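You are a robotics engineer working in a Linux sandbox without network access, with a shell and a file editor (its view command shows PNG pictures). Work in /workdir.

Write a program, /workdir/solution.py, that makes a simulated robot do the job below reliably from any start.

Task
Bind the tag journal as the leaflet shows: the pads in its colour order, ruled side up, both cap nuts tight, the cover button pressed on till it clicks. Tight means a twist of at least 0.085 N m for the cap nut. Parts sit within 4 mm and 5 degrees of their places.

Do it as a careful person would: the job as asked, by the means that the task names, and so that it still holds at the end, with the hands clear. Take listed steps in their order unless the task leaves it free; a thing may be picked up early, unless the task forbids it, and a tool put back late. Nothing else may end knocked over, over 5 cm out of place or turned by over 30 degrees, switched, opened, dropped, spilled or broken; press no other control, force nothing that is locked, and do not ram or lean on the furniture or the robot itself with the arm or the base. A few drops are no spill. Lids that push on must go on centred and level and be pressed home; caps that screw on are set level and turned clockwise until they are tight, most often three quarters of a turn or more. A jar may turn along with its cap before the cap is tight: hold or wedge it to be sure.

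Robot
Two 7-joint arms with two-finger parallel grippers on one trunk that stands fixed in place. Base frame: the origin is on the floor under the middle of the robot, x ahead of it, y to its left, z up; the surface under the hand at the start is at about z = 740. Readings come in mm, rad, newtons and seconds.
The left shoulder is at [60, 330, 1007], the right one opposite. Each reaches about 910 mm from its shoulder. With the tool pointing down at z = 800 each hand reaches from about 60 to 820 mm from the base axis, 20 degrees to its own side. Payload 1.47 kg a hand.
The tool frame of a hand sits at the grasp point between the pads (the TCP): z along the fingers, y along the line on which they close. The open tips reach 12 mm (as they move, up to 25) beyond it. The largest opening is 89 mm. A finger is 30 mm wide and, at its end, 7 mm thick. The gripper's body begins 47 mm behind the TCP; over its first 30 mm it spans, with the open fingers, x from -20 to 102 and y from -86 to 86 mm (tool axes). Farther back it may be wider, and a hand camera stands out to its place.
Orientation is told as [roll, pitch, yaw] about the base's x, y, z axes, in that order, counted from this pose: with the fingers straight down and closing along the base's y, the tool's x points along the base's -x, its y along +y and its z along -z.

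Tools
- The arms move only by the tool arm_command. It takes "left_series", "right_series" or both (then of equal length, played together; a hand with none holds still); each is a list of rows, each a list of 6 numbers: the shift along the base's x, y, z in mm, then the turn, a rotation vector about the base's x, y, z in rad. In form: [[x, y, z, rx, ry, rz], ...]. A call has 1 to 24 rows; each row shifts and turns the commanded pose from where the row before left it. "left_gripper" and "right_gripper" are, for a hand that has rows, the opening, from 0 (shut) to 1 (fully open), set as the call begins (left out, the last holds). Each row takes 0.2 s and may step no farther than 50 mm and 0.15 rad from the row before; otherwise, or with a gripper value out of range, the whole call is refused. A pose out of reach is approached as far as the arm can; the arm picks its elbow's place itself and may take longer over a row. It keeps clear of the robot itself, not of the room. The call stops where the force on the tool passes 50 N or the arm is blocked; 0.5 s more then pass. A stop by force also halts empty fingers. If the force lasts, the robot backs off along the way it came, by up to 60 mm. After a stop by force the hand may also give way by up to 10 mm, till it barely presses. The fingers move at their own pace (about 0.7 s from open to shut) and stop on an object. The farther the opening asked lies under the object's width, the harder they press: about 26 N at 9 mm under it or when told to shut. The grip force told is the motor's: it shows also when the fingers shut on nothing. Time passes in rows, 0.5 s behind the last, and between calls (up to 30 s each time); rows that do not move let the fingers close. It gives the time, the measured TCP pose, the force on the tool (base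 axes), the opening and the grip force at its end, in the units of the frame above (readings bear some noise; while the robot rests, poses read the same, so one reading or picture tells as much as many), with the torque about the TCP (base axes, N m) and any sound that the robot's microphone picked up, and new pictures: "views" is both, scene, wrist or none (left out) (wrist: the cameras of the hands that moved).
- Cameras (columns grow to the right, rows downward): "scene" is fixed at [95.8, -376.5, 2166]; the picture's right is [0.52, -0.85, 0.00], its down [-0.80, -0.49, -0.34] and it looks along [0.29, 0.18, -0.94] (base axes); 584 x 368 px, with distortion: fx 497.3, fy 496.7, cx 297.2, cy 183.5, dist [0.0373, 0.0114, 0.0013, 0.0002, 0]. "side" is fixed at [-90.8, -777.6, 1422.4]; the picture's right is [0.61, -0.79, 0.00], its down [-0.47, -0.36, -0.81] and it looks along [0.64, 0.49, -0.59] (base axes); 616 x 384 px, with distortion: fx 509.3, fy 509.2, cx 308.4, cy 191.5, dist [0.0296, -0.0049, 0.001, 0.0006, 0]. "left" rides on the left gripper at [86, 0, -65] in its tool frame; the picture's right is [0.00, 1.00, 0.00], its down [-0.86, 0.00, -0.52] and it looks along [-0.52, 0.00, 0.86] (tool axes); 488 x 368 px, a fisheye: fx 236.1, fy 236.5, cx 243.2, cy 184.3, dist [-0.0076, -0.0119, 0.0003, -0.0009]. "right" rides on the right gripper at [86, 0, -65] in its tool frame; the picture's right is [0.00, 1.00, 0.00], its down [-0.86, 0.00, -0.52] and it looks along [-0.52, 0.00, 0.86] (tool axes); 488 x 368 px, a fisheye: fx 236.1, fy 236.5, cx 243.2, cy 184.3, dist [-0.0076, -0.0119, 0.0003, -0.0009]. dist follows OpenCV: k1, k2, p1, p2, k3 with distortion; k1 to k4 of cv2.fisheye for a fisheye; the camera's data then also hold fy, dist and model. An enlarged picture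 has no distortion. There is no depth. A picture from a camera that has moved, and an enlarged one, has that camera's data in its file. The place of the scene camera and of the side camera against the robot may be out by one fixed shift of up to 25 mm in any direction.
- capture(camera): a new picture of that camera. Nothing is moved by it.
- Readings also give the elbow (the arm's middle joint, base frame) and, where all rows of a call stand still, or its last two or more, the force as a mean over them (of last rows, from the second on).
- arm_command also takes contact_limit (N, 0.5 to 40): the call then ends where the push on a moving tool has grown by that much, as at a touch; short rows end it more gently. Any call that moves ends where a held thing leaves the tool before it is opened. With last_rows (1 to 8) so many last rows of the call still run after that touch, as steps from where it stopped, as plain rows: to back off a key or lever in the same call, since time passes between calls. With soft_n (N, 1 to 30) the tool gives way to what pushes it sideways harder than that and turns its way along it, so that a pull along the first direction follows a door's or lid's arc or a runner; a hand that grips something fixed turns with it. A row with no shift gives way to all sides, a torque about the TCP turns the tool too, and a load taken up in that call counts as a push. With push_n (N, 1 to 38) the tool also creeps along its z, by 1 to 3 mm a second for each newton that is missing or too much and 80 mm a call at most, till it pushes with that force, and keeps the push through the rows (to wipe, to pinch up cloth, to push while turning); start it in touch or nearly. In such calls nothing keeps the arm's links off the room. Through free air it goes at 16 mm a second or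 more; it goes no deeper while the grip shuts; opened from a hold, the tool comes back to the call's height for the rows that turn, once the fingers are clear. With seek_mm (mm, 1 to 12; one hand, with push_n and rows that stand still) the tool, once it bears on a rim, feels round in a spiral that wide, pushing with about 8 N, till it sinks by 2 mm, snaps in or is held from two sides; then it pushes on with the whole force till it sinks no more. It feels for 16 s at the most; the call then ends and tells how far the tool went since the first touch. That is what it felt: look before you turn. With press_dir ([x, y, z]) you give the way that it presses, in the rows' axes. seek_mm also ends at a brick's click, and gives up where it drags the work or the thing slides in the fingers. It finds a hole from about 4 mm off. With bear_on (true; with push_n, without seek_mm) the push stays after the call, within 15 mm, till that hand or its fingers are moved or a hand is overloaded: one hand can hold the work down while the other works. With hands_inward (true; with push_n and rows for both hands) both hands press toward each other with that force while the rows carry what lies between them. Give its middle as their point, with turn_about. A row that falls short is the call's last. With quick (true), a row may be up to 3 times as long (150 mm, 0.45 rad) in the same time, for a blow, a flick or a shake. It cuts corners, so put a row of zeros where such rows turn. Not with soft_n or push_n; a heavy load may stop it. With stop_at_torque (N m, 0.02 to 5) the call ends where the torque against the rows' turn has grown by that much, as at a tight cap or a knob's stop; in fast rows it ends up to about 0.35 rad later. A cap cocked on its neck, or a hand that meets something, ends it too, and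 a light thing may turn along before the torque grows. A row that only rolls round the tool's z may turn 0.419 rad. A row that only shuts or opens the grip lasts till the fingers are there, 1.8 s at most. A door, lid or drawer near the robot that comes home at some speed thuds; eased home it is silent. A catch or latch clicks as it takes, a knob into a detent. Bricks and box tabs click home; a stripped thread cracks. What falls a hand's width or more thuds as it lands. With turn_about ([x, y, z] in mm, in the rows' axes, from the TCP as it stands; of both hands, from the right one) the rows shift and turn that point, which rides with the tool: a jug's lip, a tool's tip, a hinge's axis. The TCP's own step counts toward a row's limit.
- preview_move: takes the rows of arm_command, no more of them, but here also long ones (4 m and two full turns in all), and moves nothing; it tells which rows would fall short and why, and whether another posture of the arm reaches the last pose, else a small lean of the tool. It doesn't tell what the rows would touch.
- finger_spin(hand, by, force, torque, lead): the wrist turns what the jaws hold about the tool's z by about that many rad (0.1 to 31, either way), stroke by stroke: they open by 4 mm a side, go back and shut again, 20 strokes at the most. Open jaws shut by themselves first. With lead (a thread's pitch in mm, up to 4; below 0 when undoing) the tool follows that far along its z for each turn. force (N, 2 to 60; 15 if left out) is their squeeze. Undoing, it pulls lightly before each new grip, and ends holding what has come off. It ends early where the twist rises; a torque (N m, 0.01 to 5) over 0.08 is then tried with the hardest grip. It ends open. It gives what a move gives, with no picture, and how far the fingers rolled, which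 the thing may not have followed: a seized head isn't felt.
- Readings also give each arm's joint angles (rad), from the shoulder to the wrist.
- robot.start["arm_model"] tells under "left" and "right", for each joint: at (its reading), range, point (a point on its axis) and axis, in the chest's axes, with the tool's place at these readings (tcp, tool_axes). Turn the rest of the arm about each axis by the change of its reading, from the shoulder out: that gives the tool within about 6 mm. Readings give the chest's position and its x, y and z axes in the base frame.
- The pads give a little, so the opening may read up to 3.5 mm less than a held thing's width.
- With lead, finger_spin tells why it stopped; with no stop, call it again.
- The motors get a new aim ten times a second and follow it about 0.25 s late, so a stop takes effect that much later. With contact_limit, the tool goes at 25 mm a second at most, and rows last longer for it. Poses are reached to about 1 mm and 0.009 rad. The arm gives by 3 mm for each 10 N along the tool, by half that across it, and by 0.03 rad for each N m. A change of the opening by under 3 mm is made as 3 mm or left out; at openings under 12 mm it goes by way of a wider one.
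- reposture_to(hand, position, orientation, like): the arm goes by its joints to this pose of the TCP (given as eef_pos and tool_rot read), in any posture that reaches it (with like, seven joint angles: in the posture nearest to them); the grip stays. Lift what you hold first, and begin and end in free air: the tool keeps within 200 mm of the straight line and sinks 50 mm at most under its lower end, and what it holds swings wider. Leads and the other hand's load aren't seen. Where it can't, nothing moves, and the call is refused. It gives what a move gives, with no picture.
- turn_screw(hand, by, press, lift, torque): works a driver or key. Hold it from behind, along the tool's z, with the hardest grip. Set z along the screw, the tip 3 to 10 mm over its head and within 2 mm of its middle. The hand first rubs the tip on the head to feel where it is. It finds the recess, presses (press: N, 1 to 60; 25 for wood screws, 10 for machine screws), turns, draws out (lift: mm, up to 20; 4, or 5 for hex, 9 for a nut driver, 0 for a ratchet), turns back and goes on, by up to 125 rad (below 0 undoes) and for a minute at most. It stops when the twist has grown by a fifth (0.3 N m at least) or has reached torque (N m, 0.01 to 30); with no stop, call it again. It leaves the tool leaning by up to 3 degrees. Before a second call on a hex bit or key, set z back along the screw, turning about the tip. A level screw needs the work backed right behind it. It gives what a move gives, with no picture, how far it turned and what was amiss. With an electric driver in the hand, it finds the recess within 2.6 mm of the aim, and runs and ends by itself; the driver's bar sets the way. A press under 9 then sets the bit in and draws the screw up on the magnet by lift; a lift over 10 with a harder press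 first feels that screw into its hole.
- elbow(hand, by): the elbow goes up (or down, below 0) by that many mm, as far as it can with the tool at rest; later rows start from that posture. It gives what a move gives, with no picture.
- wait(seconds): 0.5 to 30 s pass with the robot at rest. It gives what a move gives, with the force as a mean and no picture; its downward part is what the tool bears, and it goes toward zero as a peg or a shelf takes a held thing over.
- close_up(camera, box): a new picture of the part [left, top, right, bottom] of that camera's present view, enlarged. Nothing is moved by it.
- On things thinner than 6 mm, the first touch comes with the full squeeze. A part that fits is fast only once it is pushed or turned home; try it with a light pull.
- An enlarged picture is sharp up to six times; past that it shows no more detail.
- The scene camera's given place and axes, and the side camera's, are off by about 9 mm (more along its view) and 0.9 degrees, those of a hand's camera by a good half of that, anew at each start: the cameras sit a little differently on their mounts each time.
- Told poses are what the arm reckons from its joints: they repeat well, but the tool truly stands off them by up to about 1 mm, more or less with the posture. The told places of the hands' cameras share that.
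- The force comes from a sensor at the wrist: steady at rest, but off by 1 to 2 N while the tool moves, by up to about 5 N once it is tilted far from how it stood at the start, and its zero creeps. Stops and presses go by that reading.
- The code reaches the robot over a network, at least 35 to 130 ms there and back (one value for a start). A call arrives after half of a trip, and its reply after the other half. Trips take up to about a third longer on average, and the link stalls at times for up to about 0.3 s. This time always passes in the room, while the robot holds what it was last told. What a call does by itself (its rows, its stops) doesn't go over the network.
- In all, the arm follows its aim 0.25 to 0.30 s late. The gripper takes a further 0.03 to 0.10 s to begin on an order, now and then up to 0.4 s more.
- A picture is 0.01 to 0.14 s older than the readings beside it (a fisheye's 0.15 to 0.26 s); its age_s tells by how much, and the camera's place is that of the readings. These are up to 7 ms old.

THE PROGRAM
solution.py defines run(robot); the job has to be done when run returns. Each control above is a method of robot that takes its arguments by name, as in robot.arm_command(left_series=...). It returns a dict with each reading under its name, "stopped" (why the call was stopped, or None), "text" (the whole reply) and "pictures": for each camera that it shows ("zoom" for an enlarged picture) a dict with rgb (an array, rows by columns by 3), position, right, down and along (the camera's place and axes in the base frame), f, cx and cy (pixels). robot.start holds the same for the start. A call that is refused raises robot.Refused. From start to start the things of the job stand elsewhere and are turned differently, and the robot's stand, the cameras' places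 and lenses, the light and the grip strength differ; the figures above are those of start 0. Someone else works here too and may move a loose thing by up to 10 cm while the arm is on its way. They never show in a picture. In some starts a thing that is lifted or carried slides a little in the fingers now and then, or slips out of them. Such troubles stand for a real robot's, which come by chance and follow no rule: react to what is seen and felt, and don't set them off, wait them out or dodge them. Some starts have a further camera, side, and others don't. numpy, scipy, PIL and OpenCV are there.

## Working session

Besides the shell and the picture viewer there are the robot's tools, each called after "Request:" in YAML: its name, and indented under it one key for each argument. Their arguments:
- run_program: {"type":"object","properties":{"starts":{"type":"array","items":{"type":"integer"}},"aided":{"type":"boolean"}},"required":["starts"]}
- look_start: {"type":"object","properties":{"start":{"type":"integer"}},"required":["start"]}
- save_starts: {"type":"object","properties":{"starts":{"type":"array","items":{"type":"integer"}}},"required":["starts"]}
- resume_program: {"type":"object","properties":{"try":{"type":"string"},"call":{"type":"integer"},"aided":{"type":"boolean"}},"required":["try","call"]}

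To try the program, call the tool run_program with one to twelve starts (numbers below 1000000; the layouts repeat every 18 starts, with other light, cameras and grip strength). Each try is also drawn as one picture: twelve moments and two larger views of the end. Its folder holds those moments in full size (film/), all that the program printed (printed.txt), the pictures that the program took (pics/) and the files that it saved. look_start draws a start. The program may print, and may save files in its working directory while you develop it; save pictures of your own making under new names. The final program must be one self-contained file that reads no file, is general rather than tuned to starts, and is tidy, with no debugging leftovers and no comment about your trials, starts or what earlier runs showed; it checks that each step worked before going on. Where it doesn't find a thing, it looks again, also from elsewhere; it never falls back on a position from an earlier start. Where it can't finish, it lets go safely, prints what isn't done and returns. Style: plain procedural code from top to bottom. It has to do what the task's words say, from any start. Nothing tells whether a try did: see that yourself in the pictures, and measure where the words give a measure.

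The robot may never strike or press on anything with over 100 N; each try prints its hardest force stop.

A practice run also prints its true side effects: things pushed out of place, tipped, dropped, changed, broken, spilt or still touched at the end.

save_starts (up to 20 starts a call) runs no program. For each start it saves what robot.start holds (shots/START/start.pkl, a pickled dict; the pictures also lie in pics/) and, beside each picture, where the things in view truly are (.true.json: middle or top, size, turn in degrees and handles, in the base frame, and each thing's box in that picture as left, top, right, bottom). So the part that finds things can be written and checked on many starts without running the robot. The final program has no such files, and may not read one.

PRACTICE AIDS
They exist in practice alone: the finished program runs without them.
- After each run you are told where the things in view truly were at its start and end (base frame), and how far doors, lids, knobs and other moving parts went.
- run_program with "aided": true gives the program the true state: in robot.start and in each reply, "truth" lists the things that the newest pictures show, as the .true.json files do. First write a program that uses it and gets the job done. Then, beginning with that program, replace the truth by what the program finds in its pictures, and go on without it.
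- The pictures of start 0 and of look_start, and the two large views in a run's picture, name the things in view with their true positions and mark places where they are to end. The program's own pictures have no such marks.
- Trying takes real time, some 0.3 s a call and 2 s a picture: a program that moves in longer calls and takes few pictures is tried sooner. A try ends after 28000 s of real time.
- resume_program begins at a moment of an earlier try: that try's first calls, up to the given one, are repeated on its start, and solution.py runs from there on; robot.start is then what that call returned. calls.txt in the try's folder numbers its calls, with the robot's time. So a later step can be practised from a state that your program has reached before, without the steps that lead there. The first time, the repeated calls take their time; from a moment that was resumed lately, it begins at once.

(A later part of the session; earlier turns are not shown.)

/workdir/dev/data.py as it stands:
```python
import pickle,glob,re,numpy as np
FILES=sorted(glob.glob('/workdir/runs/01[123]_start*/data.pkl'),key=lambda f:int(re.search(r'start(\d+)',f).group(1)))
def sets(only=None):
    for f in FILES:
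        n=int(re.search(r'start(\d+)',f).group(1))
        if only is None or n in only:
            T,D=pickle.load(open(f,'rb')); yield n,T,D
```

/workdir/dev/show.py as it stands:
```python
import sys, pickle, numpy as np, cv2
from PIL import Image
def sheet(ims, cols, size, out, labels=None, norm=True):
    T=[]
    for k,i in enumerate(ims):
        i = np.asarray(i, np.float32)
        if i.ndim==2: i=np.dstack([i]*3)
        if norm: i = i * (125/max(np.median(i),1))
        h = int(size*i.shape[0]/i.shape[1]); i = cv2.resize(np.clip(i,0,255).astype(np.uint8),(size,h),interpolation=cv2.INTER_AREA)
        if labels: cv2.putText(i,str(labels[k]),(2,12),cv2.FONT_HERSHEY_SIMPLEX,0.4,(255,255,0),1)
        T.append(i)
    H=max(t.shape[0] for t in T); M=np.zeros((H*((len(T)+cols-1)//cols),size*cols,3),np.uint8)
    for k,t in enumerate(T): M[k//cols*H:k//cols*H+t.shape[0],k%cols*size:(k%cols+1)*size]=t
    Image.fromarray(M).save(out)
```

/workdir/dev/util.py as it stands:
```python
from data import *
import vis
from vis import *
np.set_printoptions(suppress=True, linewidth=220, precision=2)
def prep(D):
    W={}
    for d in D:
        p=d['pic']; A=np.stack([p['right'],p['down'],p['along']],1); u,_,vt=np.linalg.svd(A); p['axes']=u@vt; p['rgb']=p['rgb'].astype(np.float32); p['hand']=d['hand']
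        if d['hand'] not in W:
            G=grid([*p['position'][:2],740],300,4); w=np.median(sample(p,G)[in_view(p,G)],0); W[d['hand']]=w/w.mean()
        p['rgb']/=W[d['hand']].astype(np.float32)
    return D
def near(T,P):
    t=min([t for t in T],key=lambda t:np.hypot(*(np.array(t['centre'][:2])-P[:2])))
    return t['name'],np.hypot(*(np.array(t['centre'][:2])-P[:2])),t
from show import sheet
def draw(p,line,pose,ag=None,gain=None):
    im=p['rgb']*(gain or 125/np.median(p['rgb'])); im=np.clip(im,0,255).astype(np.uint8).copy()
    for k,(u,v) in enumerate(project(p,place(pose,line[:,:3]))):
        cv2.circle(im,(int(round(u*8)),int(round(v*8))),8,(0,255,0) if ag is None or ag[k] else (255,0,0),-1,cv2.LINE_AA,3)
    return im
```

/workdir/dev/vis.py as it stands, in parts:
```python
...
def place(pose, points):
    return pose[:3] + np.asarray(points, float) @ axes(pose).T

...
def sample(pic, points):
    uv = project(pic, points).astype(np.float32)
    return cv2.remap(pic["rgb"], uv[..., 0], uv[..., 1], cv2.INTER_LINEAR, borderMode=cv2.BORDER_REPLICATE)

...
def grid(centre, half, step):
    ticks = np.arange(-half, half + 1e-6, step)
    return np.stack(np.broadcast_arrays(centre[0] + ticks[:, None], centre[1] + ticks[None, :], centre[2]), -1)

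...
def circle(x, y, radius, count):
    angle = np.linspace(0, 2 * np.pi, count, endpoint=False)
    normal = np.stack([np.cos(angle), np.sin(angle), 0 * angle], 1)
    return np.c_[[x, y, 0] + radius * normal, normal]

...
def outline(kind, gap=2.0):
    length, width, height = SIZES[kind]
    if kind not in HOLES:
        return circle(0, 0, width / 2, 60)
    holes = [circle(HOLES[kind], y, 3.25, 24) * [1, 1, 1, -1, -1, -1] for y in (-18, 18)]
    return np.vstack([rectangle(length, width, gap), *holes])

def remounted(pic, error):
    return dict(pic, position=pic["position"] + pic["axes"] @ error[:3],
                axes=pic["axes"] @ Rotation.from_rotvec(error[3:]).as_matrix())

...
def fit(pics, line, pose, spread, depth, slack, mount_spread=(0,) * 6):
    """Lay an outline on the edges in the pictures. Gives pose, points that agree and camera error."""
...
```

View /workdir/tmp/m.png

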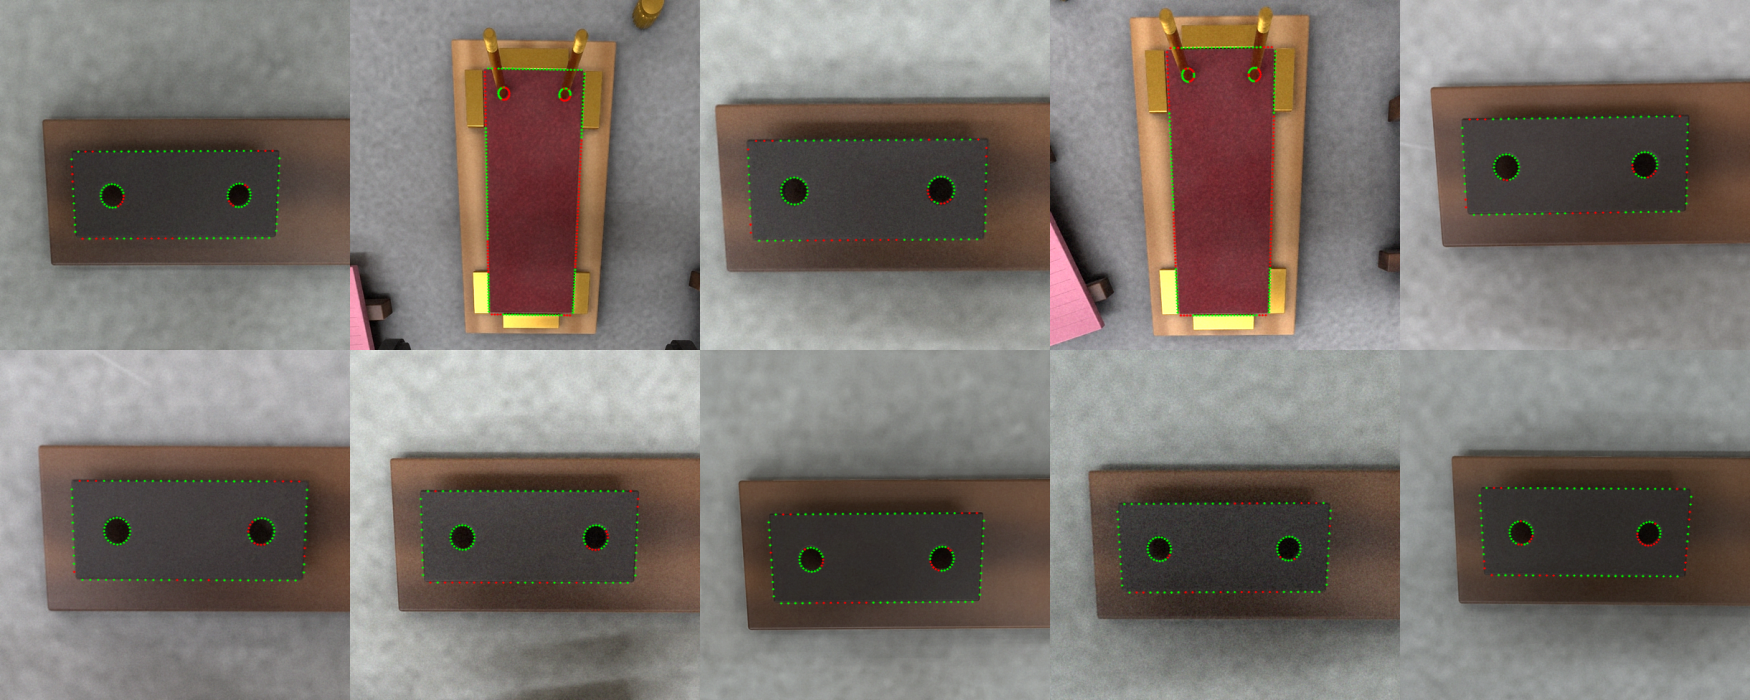

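```bash
cd /workdir/dev && cat > t12.py <<'E'
from util import *
import time,pickle
CAL=pickle.load(open('../tmp/CAL.pkl','rb'))
ims=[];lab=[];cov=[]
for n,T,D in sets():
    prep(D)
    for d in D:
        t=d['thing']
        if d['tag']=='cover board':
            a=np.radians(t['yaw']+90); p=remounted(d['pic'],CAL[n,d['hand']]); line=outline('cover')[:-48]
            q,ag,_=fit([p],line,np.r_[t['centre'][:2],758,a,0,0],[5,5,1,.1,.01,.01],4,5)
            im=sample(p,place(q,grid([62,0,0],32,0.1)[170:-170])); cov.append(im/np.median(im)*50)
        if d['tag'] in('cap nut','cover button'):
            p=remounted(d['pic'],CAL[n,d['hand']]); P=np.r_[t['centre'][:2],t['centre'][2]+3]
            ims.append(sample(p,grid(P,16,0.25)[::-1,::-1])); lab.append(f'{n} {np.hypot(*(P-p["position"])[:2]):.0f}')
order=sorted(range(len(ims)),key=lambda k:ims[k][50:80,50:80,2].mean()/ims[k][50:80,50:80,0].mean()>0.7)
sheet([ims[k] for k in order],14,129,'../tmp/m.png',[lab[k] for k in order])
m=np.mean(cov,0); 
for y in(140,500): cv2.circle(m,(y,150),32,(0,255,0),1)
sheet([m*2,cov[0]*2],2,641,'../tmp/m2.png',norm=False)
E
time python t12.py
```

```text
real	0m2.821s
user	0m2.791s
sys	0m0.196s
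```

View /workdir/tmp/m.png

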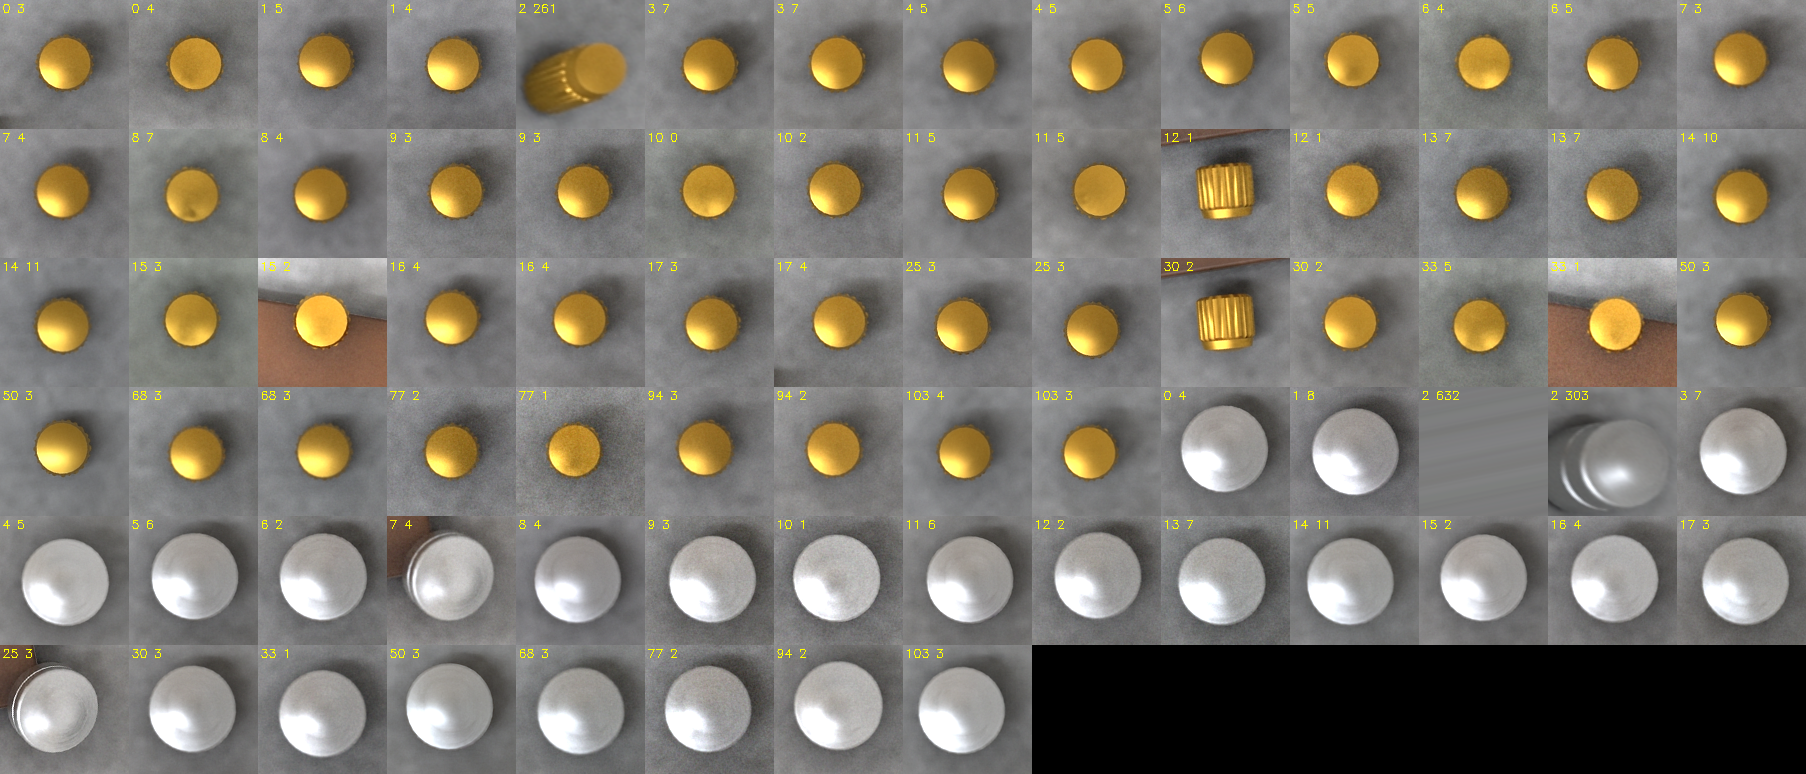

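View /workdir/tmp/m2.png

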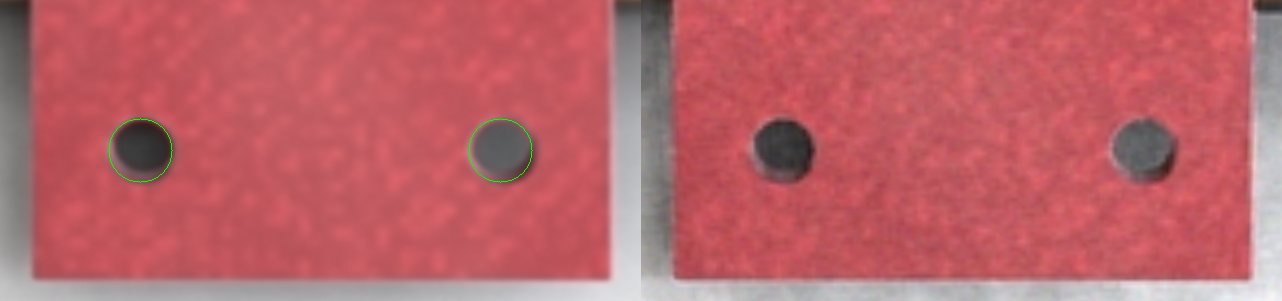

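```bash
cd /workdir; ls; ls dev; cat dev/base.py; cat dev/vis.py
```

```text
dev
pics
runs
shots
solution.py
start0
tmp
a1.py
a2.py
base.py
data.py
e1.py
e2.py
e3.py
e4.py
e5.py
e6.py
e7.py
e8.py
e9.py
mont.py
show.py
t1.py
t10.py
t11.py
t12.py
t2.py
t3.py
t4.py
t5.py
t6.py
t7.py
t8.py
t9.py
util.py
vis.py
import numpy as np, cv2, pickle
from scipy.spatial.transform import Rotation
from scipy.optimize import least_squares
DOWN = np.diag([1.0, -1.0, -1.0])
S = {}; AIM = {}
CAM = np.array([86.0, 0, -65.0])
def note(r):
    for k, v in r.items():
        if k not in ("pictures",):
            S[k] = v
    return r
def frame(a):
    return Rotation.from_euler("ZYX", [a[0], -a[1], a[2]]).as_matrix() @ DOWN
def wrap(a): return (a + np.pi) % (2*np.pi) - np.pi
def told(hand, near=None):
    R = Rotation.from_euler("xyz", S[hand + "_tool_rot"]).as_matrix() @ np.diag([-1.0, 1, -1])
    h, t, r = Rotation.from_matrix(R @ DOWN).as_euler("ZYX")
    p = np.array(S[hand + "_eef_pos"], float)
    sh = 330 if hand == "left" else -330
    near = np.arctan2(p[1] - sh, p[0] - 60) + (1 if hand == "left" else -1) * S[hand + "_joint angles"][6]
    return np.r_[p, near + wrap(h - near), -t, r]
def sync(hand): AIM[hand] = told(hand)
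def init(robot):
    global R_
    R_ = robot
    note(robot.start); sync("left"); sync("right")
def rows_to(a, b, step=40.0):
    n = int(max(1, np.ceil(np.linalg.norm(b[:3] - a[:3]) / step), np.ceil(np.abs(b[3:] - a[3:]).sum() / 0.14)))
    ps = [a + (b - a) * k / n for k in range(n + 1)]
    return [[float(x) for x in np.r_[q[:3] - p[:3], Rotation.from_matrix(frame(q[3:]) @ frame(p[3:]).T).as_rotvec()]] for p, q in zip(ps, ps[1:])]
def go(hand, *goals, grip=None, step=40.0, still=1, quiet=False, **kw):
    rows = []
    for g in goals:
        g = np.array(g, float)
        rows += rows_to(AIM[hand], g, step); AIM[hand] = g
    rows += [[0.0] * 6] * still
    while rows:
        a = {hand + "_series": rows[:24]}
        if grip is not None:
            a[hand + "_gripper"] = float(min(1, grip / 88.8))
        r = note(R_.arm_command(**a, **kw))
        rows = rows[24:]
        if r["stopped"]:
            print("STOPPED", r["stopped"]); break
    if not quiet: print(hand, "at", np.round(told(hand), 3), "err", np.round(told(hand) - AIM[hand], 3), "F", S[hand + "_wrist_force"], "w", S[hand + "_width"], S[hand + "_grip_force"], "t", S["time_s"])
    if r["stopped"]: sync(hand)
    else: AIM[hand] = AIM[hand] + 0.5 * (told(hand) - AIM[hand])
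    return r
def project(pic, P):
    d = np.asarray(P, float) - pic["position"]
    x, y, z = d @ pic["right"], d @ pic["down"], d @ pic["along"]
    if pic.get("model") == "fisheye":
        r = np.hypot(x, y) + 1e-9; th = np.arctan2(r, z); k = pic["dist"]
        s = th * (1 + k[0]*th**2 + k[1]*th**4 + k[2]*th**6 + k[3]*th**8) / r
        x, y = x * s, y * s
    else:
        x, y = x / z, y / z
    return np.stack([pic["cx"] + pic["f"] * x, pic["cy"] + pic.get("fy", pic["f"]) * y], -1)
def view_pose(P, dist, heading, tilt, off=0.0, side=0.0):
    R = frame([heading, tilt, 0])
    a = np.radians(31) - off
    d = R @ np.array([-np.sin(a) * np.cos(side), np.sin(side), np.cos(a) * np.cos(side)])
    return np.r_[np.array(P) - dist * d - R @ CAM, heading, tilt, 0]
def zoom(hand, pic, P, half):
    u, v = project(pic, P)
    u = min(max(u, half), 488 - half); v = min(max(v, half), 368 - half)
    return fix(hand, R_.close_up(camera=hand, box=[int(u - half), int(v - half), int(u + half), int(v + half)])["pictures"]["zoom"])
CAL = {"left": np.zeros(6), "right": np.zeros(6)}
def fix(hand, pic): return corrected(dict(pic, cx=pic["cx"] - 0.5, cy=pic["cy"] - 0.5), CAL[hand])
def snap(hand): return fix(hand, R_.capture(camera=hand)["pictures"][hand])
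def virt(hand):
    t = told(hand); R = frame(t[3:]); a = np.radians(31)
    return corrected(dict(position=t[:3] + R @ CAM, right=R[:, 1], down=R @ [-np.cos(a), 0, -np.sin(a)], along=R @ [-np.sin(a), 0, np.cos(a)], f=236.1, cx=243.2, cy=184.3, model="fisheye", dist=[0,0,0,0]), CAL[hand])
def zoom_on(hand, P, size):
    v = virt(hand)
    return zoom(hand, v, P, min(150, max(25, int(236 * size / np.linalg.norm(P - v["position"])))))
def ring_score(im, r):
    im = cv2.GaussianBlur(np.sqrt(np.maximum(im, 0) + 4), (0, 0), 1.0)
    gy, gx = np.gradient(im, axis=(0, 1))
    a, b, m = (gx**2 - gy**2).sum(-1), (2*gx*gy).sum(-1), (gx**2 + gy**2).sum(-1)
    w = 1 / (m + 8 * np.median(m) + 1e-9)
    n = int(r + 4); y, x = np.mgrid[-n:n+1, -n:n+1]
    k = np.exp(-0.5 * ((np.hypot(x, y) - r) / 0.8)**2); k /= k.sum(); t = 2 * np.arctan2(y, x)
    return cv2.filter2D(a * w, -1, k * np.cos(t)) + cv2.filter2D(b * w, -1, k * np.sin(t))
def holes(pic, P, half=32):
    G = plan_grid(P, half, 0.25); s = ring_score(sample(pic, G), 13)
    hs=[]; sc=[]
    for _ in range(2):
        i = np.unravel_index(s.argmax(), s.shape); hs.append(G[i]); sc.append(round(float(s[i]),2)); cv2.circle(s,(int(i[1]),int(i[0])),120,-9,-1)
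    hs.sort(key=lambda q:q[1])
    out = [rim(pic,h,3.25,0.5) for h in hs]
    H = np.array([o[0] for o in out])
    k = 36 / np.linalg.norm(H[0] - H[1])
    print("  holes", H.round(2).tolist(), sc, [(round(float(o[1]),2), round(float(o[2]),2)) for o in out], "k", round(k, 4))
    return pic["position"] + (H - pic["position"]) * k
def calibrate(hand, P):
    O = []
    for d, h, t, off in [(140, 0, 0, 0.3), (140, 1.6, 0.2, 0.2), (140, -1.6, 0.2, 0.2), (200, 0, 0.5, 0), (160, 0, 0.3, -0.3)]:
        go(hand, view_pose(P, d, h, t, off))
        pic = zoom_on(hand, P, 38)
        O.append((pic, project(pic, holes(pic, P))))
    def res(q):
        r=[]; H=q[6:].reshape(2,3)
        for pic,uv in O:
            pc=corrected(pic,q[:6]); d=rays(pc,uv); v=H-pc['position']
            r.append((v-d*(v*d).sum(1,keepdims=True)).ravel()/0.15)
        return np.r_[np.concatenate(r), q[:3]/4, q[3:6]/0.007, (np.linalg.norm(H[0]-H[1])-36)/0.02, (H[:,2]-760.3)/0.3]
    f=least_squares(res, np.r_[np.zeros(6),P-[0,18,0],P+[0,18,0]], x_scale='jac')
    CAL[hand] = f.x[:6]; print("CAL", f.x.round(4).tolist(), np.abs(f.fun).max())
def tip(w): return 12 + np.sqrt(55**2 - (35.465 - (88.8 - w) / 2)**2) - 42.04
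def rays(pic, uv):
    uv = np.asarray(uv, float)
    x, y = (uv[..., 0] - pic["cx"]) / pic["f"], (uv[..., 1] - pic["cy"]) / pic.get("fy", pic["f"])
    if pic.get("model") == "fisheye":
        rd = np.hypot(x, y) + 1e-9; th = rd; k = pic["dist"]
        for _ in range(8):
            th = rd / (1 + k[0]*th**2 + k[1]*th**4 + k[2]*th**6 + k[3]*th**8)
        x, y, z = x / rd * np.sin(th), y / rd * np.sin(th), np.cos(th)
    else:
        z = np.ones_like(x)
    d = x[..., None] * pic["right"] + y[..., None] * pic["down"] + z[..., None] * pic["along"]
    return d / np.linalg.norm(d, axis=-1, keepdims=True)
def on_plane(pic, uv, z):
    d = rays(pic, uv)
    return pic["position"] + d * ((z - pic["position"][2]) / d[..., 2])[..., None]
def corrected(pic, c):
    A = np.stack([pic["right"], pic["down"], pic["along"]], 1)
    u, _, vt = np.linalg.svd(A); A = u @ vt
    B = A @ Rotation.from_rotvec(c[3:6]).as_matrix()
    return dict(pic, position=pic["position"] + A @ c[:3], right=B[:, 0], down=B[:, 1], along=B[:, 2])
def sample(pic, P, img=None):
    uv = project(pic, P).astype(np.float32)
    return cv2.remap((pic["rgb"] if img is None else img).astype(np.float32), uv[..., 0], uv[..., 1], cv2.INTER_LINEAR, borderMode=cv2.BORDER_REPLICATE)
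def plan_grid(c, half, res):
    t = np.arange(-half, half + 1e-6, res)
    return np.stack(np.broadcast_arrays(c[0] + t[:, None], c[1] + t[None, :], c[2]), -1)
def rim(pic, c, r, slack=1.2):
    c = np.array(c, float)
    ang = np.linspace(0, 2*np.pi, 72, endpoint=False)
    n = np.stack([np.cos(ang), np.sin(ang), 0*ang], 1)
    for it in range(3):
        t = np.arange(r - slack - 0.4, r + slack + 0.4, 0.04)
        prof = cv2.GaussianBlur(sample(pic, c + n[:, None] * t[None, :, None]), (0, 0), sigmaX=4, sigmaY=0.7)
        g = np.linalg.norm(np.gradient(prof, axis=1), axis=2)[:, 10:-10]
        k = g.argmax(1); rad = t[10:-10][k]
        pts = c[:2] + n[:, :2] * rad[:, None]
        f = least_squares(lambda q: np.linalg.norm(pts - q[:2], axis=1) - q[2], [*c[:2], r], loss="cauchy", f_scale=0.1)
        c[:2] = f.x[:2]; r = f.x[2]; slack = 0.4
    return c, r, np.mean(np.abs(f.fun) < 0.15)
import cv2
import numpy as np
from scipy.optimize import least_squares, linear_sum_assignment
from scipy.signal import fftconvolve
from scipy.spatial.transform import Rotation

TABLE = 740.0
# length, width, height, depth of the outline under the top, x of the holes
SIZES = {
    "pad": (147, 56, 6), "cover": (150, 58, 4), "strip": (24, 58, 5),
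    "nut": (14, 14, 14), "button": (22, 22, 12)}
HOLES = {"pad": 61.5, "cover": 62.0, "strip": 0.0}
WHITE = {}

def wrap(angle):
    return (angle + np.pi) % (2 * np.pi) - np.pi

def axes(pose):
    return Rotation.from_euler("ZYX", [pose[3], -pose[4], pose[5]]).as_matrix()

def place(pose, points):
    return pose[:3] + np.asarray(points, float) @ axes(pose).T

def local(pose, points):
    return (np.asarray(points, float) - pose[:3]) @ axes(pose)

def project(pic, points):
    x, y, z = np.moveaxis((points - pic["position"]) @ pic["axes"], -1, 0)
    if pic.get("model") == "fisheye":
        radius = np.hypot(x, y) + 1e-9
        angle = np.arctan2(radius, z)
        scale = angle * np.polyval([*pic["dist"][::-1], 1], angle ** 2) / radius
    else:
        scale = 1 / np.maximum(z, 1e-3)
    return np.stack([pic["cx"] + pic["f"] * x * scale, pic["cy"] + pic.get("fy", pic["f"]) * y * scale], -1)

def sample(pic, points):
    uv = project(pic, points).astype(np.float32)
    return cv2.remap(pic["rgb"], uv[..., 0], uv[..., 1], cv2.INTER_LINEAR, borderMode=cv2.BORDER_REPLICATE)

def in_view(pic, points):
    u, v = np.moveaxis(project(pic, points), -1, 0)
    rows, columns = pic["rgb"].shape[:2]
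    seen = (u > 2) & (v > 2) & (u < columns - 3) & (v < rows - 3)
    if pic.get("model") == "fisheye":
        u, v = u - pic["cx"], v - pic["cy"]
        seen &= (np.hypot(u, v) < 0.95 * pic["f"]) & ((v < 36) | (np.abs(u) < 75) & (v < 110))
    return seen

def grid(centre, half, step):
    ticks = np.arange(-half, half + 1e-6, step)
    return np.stack(np.broadcast_arrays(centre[0] + ticks[:, None], centre[1] + ticks[None, :], centre[2]), -1)

def tint(rgb):
    level = np.log(rgb + 2)
    return level - level.mean(-1, keepdims=True)

def circle(x, y, radius, count):
    angle = np.linspace(0, 2 * np.pi, count, endpoint=False)
    normal = np.stack([np.cos(angle), np.sin(angle), 0 * angle], 1)
    return np.c_[[x, y, 0] + radius * normal, normal]

def rectangle(length, width, gap):
    xs = np.arange(-length / 2 + 2, length / 2 - 1.9, gap)
    ys = np.arange(-width / 2 + 2, width / 2 - 1.9, gap)
    return np.array([[x, s * width / 2, 0, 0, s, 0] for s in (-1, 1) for x in xs]
                    + [[s * length / 2, y, 0, s, 0, 0] for s in (-1, 1) for y in ys], float)

def edge_field(image):
    image = cv2.GaussianBlur(np.sqrt(image + 4), (0, 0), 1.0)
    gx, gy = np.gradient(image, axis=(0, 1))
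    strength = (gx ** 2 + gy ** 2).sum(-1)
    return ((gx + 1j * gy) ** 2).sum(-1) / (strength + 8 * np.median(strength[strength > 0]))

def matches(pic, line, centre, half, step, headings, least):
    """Poses at which the outline lies on edges of the picture, best first."""
    points = grid(centre, half, step)
    field = (edge_field(sample(pic, points)) * in_view(pic, points)).astype(np.complex64)
    size = int(np.hypot(*line[:, :2].T).max() / step) + 2
    scores = []
    for heading in headings:
        turn = np.exp(1j * heading)
        spot = size - np.round((line[:, :2] @ [1, 1j] * turn / step).view(float)).astype(int)
        kernel = np.zeros((2 * size + 1,) * 2, np.complex64)
        np.add.at(kernel, (spot[::2], spot[1::2]), (line[:, 3:5] @ [1, 1j] * turn) ** -2)
        scores.append(fftconvolve(field, kernel, "same").real / len(line))
    best, which, found = np.max(scores, 0), np.argmax(scores, 0), []
    while best.max() > least and len(found) < 20:
        at = np.unravel_index(best.argmax(), best.shape)
        found.append((np.r_[points[at], headings[which[at]], 0, 0], best[at]))
        best[np.linalg.norm(points - points[at], axis=-1) < max(12, 0.5 * size * step)] = 0
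    return found

def outline(kind, gap=2.0):
    length, width, height = SIZES[kind]
    if kind not in HOLES:
        return circle(0, 0, width / 2, 60)
    holes = [circle(HOLES[kind], y, 3.25, 24) * [1, 1, 1, -1, -1, -1] for y in (-18, 18)]
    return np.vstack([rectangle(length, width, gap), *holes])

def remounted(pic, error):
    return dict(pic, position=pic["position"] + pic["axes"] @ error[:3],
                axes=pic["axes"] @ Rotation.from_rotvec(error[3:]).as_matrix())

def trace(pic, line, pose, depth, slack):
    """Sight lines to the strongest edge near each point of an outline, and how exact each is."""
    eye = local(pose, pic["position"]) - line[:, :3]
    pixel = np.linalg.norm(eye, axis=1).mean() / pic["f"]
    wall = np.maximum((eye * line[:, 3:]).sum(1), 0) / eye[:, 2] * depth
    offsets = np.linspace(-1, 1, 61) * (slack + 3 * pixel)
    points = place(pose, line[:, None, :3] + line[:, None, 3:] * offsets[:, None])
    profile = cv2.GaussianBlur(np.sqrt(sample(pic, points) + 4), (0, 0),
                               sigmaX=0.8 * pixel / (offsets[1] - offsets[0]), sigmaY=0.8)
    strongest = np.linalg.norm(np.gradient(profile, axis=1), axis=2).argmax(1)
    edge = points[np.arange(len(line)), strongest]
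    doubt = np.where(in_view(pic, edge) & (strongest % 60 > 0), np.hypot(0.5 * pixel + 0.05, 0.4 * wall), np.inf)
    return (edge - pic["position"]) @ pic["axes"], doubt

def fit(pics, line, pose, spread, depth, slack, mount_spread=(0,) * 6):
    """Lay an outline on the edges in the pictures. Gives pose, points that agree and camera error."""
    spread = np.r_[spread, 0.1, mount_spread]
    free = spread > 0
    first = np.r_[pose, np.zeros(7)]
    state = first.copy()

    def misfit(change, soft):
        state[free] = first[free] + change * spread[free]
        gaps = []
        for pic, (sight, doubt) in zip(pics, traces):
            pic = remounted(pic, state[7:])
            eye, sight = local(state, pic["position"]), sight @ pic["axes"].T @ axes(state)
            hit = eye - sight * eye[2] / sight[:, 2:]
            gaps.append((((hit - line[:, :3]) * line[:, 3:]).sum(1) - state[6]) / doubt)
        gaps = np.concatenate(gaps)
        return np.r_[np.sign(gaps) * soft * np.sqrt(np.log1p((gaps / soft) ** 2)), 2 * change]

    change = np.zeros(free.sum())
    for reach, soft in ((slack, 4), (slack / 2, 2), (slack / 5, 1), (slack / 8, 1)):
        traces = [trace(remounted(pic, state[7:]), line, state, depth, reach) for pic in pics]
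        change = least_squares(misfit, change, args=[soft]).x
        gaps = misfit(change, 100)[:-len(change)]
    agree = (np.abs(gaps) < 1.5) & np.isfinite(np.concatenate([doubt for _, doubt in traces]))
    fit.grow = state[6]; fit.gaps = gaps * np.concatenate([np.minimum(doubt,9) for _, doubt in traces])
    return state[:6], agree.reshape(len(pics), -1), state[7:]

def tones(pic, points):
    """Colour of the picture at the points: nought on the bare table, brightness counting little."""
    level = np.log(cv2.GaussianBlur(sample(pic, points), (0, 0), 0.7) + 2)
    level -= np.median(level[in_view(pic, points)].mean(-1))
    return level - 0.7 * level.mean(-1, keepdims=True)

def patches(pic, centre, half, step):
    """Areas of one colour on the level plane through centre: pose, length, width and tone of each."""
    points = grid(centre, half, step)
    seen, tone = in_view(pic, points), tones(pic, points)
    todo = (seen & (np.linalg.norm(tone, axis=-1) > 0.15)).astype(np.uint8)
    found = []
    for _ in range(150):
        _, depth, _, (column, row) = cv2.minMaxLoc(cv2.distanceTransform(todo, cv2.DIST_L2, 3))
        if depth * step < 4:
            break
        core = np.linalg.norm(points - points[row, column], axis=-1) < min(8, 0.7 * depth * step)
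        colour = np.median(tone[core], 0)
        alike = seen & (np.linalg.norm(tone - colour, axis=-1) < 0.08 + 0.12 * np.linalg.norm(colour))
        labels = cv2.connectedComponents(alike.astype(np.uint8), connectivity=4)[1]
        patch = (labels == labels[core].max()) & alike
        todo[core | (cv2.dilate(patch.astype(np.uint8), np.ones((3, 3))) > 0)] = 0
        if patch.sum() * step ** 2 > 25:
            middle, (length, width), angle = cv2.minAreaRect(points[patch][:, :2].astype(np.float32))
            heading = np.radians(angle + 90 * (width > length))
            found.append((np.r_[middle, centre[2], heading, 0, 0], max(length, width) + 2 * step,
                          min(length, width) + 2 * step, np.median(tone[patch], 0), patch.sum() * step ** 2))
    return found

LEAN = 0.349
def find_leaflet(pic):
    """Pose of the middle of the leaflet's lower edge, where the table turns white, and how clear it is."""
    best, pose = 0, None
    for heading in np.radians(np.arange(-30, 31, 1.5)):
        points = place(np.r_[850, -150, TABLE, heading, 0, 0], grid([0, 0, 0], 500, 2.5)[100:-100])
        light = np.log(sample(pic, points).mean(-1) + 2)
        rise = np.clip(np.roll(light, -1, 0) - np.roll(light, 2, 0), -0.25, 0.25) * in_view(pic, points)
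        score = cv2.filter2D(rise[2:-1], -1, np.r_[-np.ones(12), np.ones(169), -np.ones(12)][None]) / 169
        if score.max() > best:
            best = score.max()
            pose = np.r_[points[2:-1][np.unravel_index(score.argmax(), score.shape)], heading, 0, 0]
    return pose, best

RED, BRASS = np.array([0.49, -0.28, -0.21]), np.array([0.42, 0.17, -0.59])

def shades(pic, points):
    """Tint of the picture at the points, and their brightness against the usual one there."""
    rgb = cv2.GaussianBlur(sample(pic, points), (0, 0), 0.8)
    light = np.log(rgb + 2).mean(-1)
    return tint(rgb), light - np.median(light)

def rings(pic, points, radius):
    """How well a circle of this radius, round each point of a grid, lies on edges."""
    image = cv2.GaussianBlur(np.sqrt(sample(pic, points) + 4), (0, 0), 1.0)
    gx, gy = np.gradient(image, axis=(0, 1))
    strength = (gx ** 2 + gy ** 2).sum(-1)
    field = ((gx + 1j * gy) ** 2).sum(-1) / (strength + 8 * np.median(strength) + 1e-9)
    radius /= np.linalg.norm(points[0, 1] - points[0, 0])
    ticks = np.arange(-int(radius + 4), int(radius + 4) + 1)
    offset = ticks[:, None] + 1j * ticks[None, :]
    kernel = np.exp(-0.8 * (np.abs(offset) - radius) ** 2)
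    return fftconvolve(field, kernel / kernel.sum() * np.exp(-2j * np.angle(offset)), "same").real

def candidates(pic, kind, colour, centre, half):
    """Rough poses of what looks like such a part, on the level plane through centre."""
    step = max(0.8 * (pic["position"][2] - centre[2]) / pic["f"], half / 220)
    points = grid(centre, half, step)
    seen, (tints, light) = in_view(pic, points), shades(pic, points)
    length, width = sorted(SIZES[kind][:2], reverse=True)
    if kind == "button":
        score = rings(pic, points, width / 2) * seen
        inside = cv2.blur(np.linalg.norm(tints, axis=-1), (int(12 / step),) * 2)
        peak = (score == cv2.dilate(score, np.ones((int(20 / step),) * 2))) & (score > 0.2) & (inside < 0.1)
        return [np.r_[point, 0, 0, 0, s, 0] for point, s in zip(points[peak], score[peak])]
    if kind == "strip":
        mask = (np.linalg.norm(tints, axis=-1) < 0.19) & (light < -0.6)
    else:
        mask = np.linalg.norm(tints - colour, axis=-1) < (0.3 if kind == "nut" else 0.09 + 0.1 * np.linalg.norm(colour))
    mask = cv2.morphologyEx((mask & seen).astype(np.uint8), cv2.MORPH_OPEN, np.ones((3, 3)))
    found = []
    for contour in cv2.findContours(mask, cv2.RETR_EXTERNAL, cv2.CHAIN_APPROX_NONE)[0]:
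        middle, sides, angle = cv2.minAreaRect(points[contour[:, 0, 1], contour[:, 0, 0], :2].astype(np.float32))
        long, short = max(sides) + 2 * step, min(sides) + 2 * step
        if abs(long - length) < 8 + 0.07 * length and abs(short - width) < 5 + 0.07 * width:
            heading = np.radians(angle + 90 * ((sides[1] > sides[0]) != (kind == "strip")))
            found.append(np.r_[middle, centre[2], wrap(2 * heading) / 2, 0, 0, long, short])
    return found

RED, BRASS, BLACK = np.array([0.32, -0.45, -0.38]), np.array([0.36, 0.11, -0.65]), np.array([-0.2, -0.25, -0.27])
def tones(pic, points):
    level = np.log(sample(pic, points) + 2)
    light = level.mean(-1, keepdims=True)
    grey = np.exp(-((level - light) ** 2).sum(-1) / 0.01) * in_view(pic, points) + 1e-9
    level -= np.median(light[grey >= np.percentile(grey, 90) / 2])
    return level - 0.75 * level.mean(-1, keepdims=True)

def candidates(pic, kind, colour, centre, half):
    """Scores and rough poses of what looks like such a part, on the level plane through centre."""
    length, width, _ = SIZES[kind]
    step = min(length, width) / 14
    points = grid(centre, half, step)
    tone, headings = tones(pic, points), [0]
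    if kind == "button":
        plain = cv2.blur(np.linalg.norm(tone, axis=-1), (9, 9)) < 0.22
        scores = [rings(pic, points, width / 2) * plain * in_view(pic, points)]
    else:
        leeway = {"nut": 0.35, "strip": 0.12}.get(kind, 0.17)
        alike = np.exp(-(np.linalg.norm(tone - colour, axis=-1) / leeway) ** 4) * in_view(pic, points)
        offsets = grid([0, 0, 0], step * (int(np.hypot(length, width) / 2 / step) + 5), step)
        headings = [0] if kind == "nut" else np.radians(np.arange(-90, 90, 3))
        scores = []
        for heading in headings:
            x, y, _ = np.moveaxis(np.abs(local(np.r_[0, 0, 0, heading, 0, 0], offsets)), -1, 0)
            out = (np.hypot(x, y) - width / 2 if kind == "nut" else np.maximum(x - length / 2, y - width / 2)) / step
            inside, band = np.clip(0.5 - out, 0, 1), np.clip(1.5 - np.abs(out - (4 if kind == "nut" else 2)), 0, 1)
            scores.append(fftconvolve(alike, inside / inside.sum() - (1 + (kind == "nut")) * band / band.sum(), "same"))
    best, which = np.max(scores, 0), np.argmax(scores, 0)
    peaks = (best == cv2.dilate(best, np.ones((15, 15)))) & (best > 0.3)
    return [(score, np.r_[point, headings[k], 0, 0]) for score, point, k in zip(best[peaks], points[peaks], which[peaks])]

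def read(p,q):
    face=np.r_[q[:4],np.radians(60),0]
    along,across=np.meshgrid(np.arange(-14,15,2.0),np.arange(-3,3.1,2))
    swatch=np.stack([0.7*along+0.7*across,-0.7*along+0.7*across,0*along],-1).reshape(-1,3)
    middles=np.array([[232-88*(k//5),165-81*(k%5),0] for k in range(1,8)])
    best=None
    for shift in grid([0,0,0],24,2).reshape(-1,3):
        P=place(face,middles[:,None]+swatch+shift)
        t=tint(sample(p,P)); c=np.median(t,1)
        s=np.linalg.norm(c,axis=1).sum()-np.linalg.norm(t-c[:,None],axis=2).mean(1).sum()
        if best is None or s>best[0]: best=(s,shift,c,P)
    s,shift,c,P=best
    ink=np.median(np.log(sample(p,P)+2),1)
    paper=np.median(np.log(sample(p,place(face,middles[:,None]+shift+0.4*swatch+[16,20,0]))+2),1)
    level=ink-paper
    return level
```

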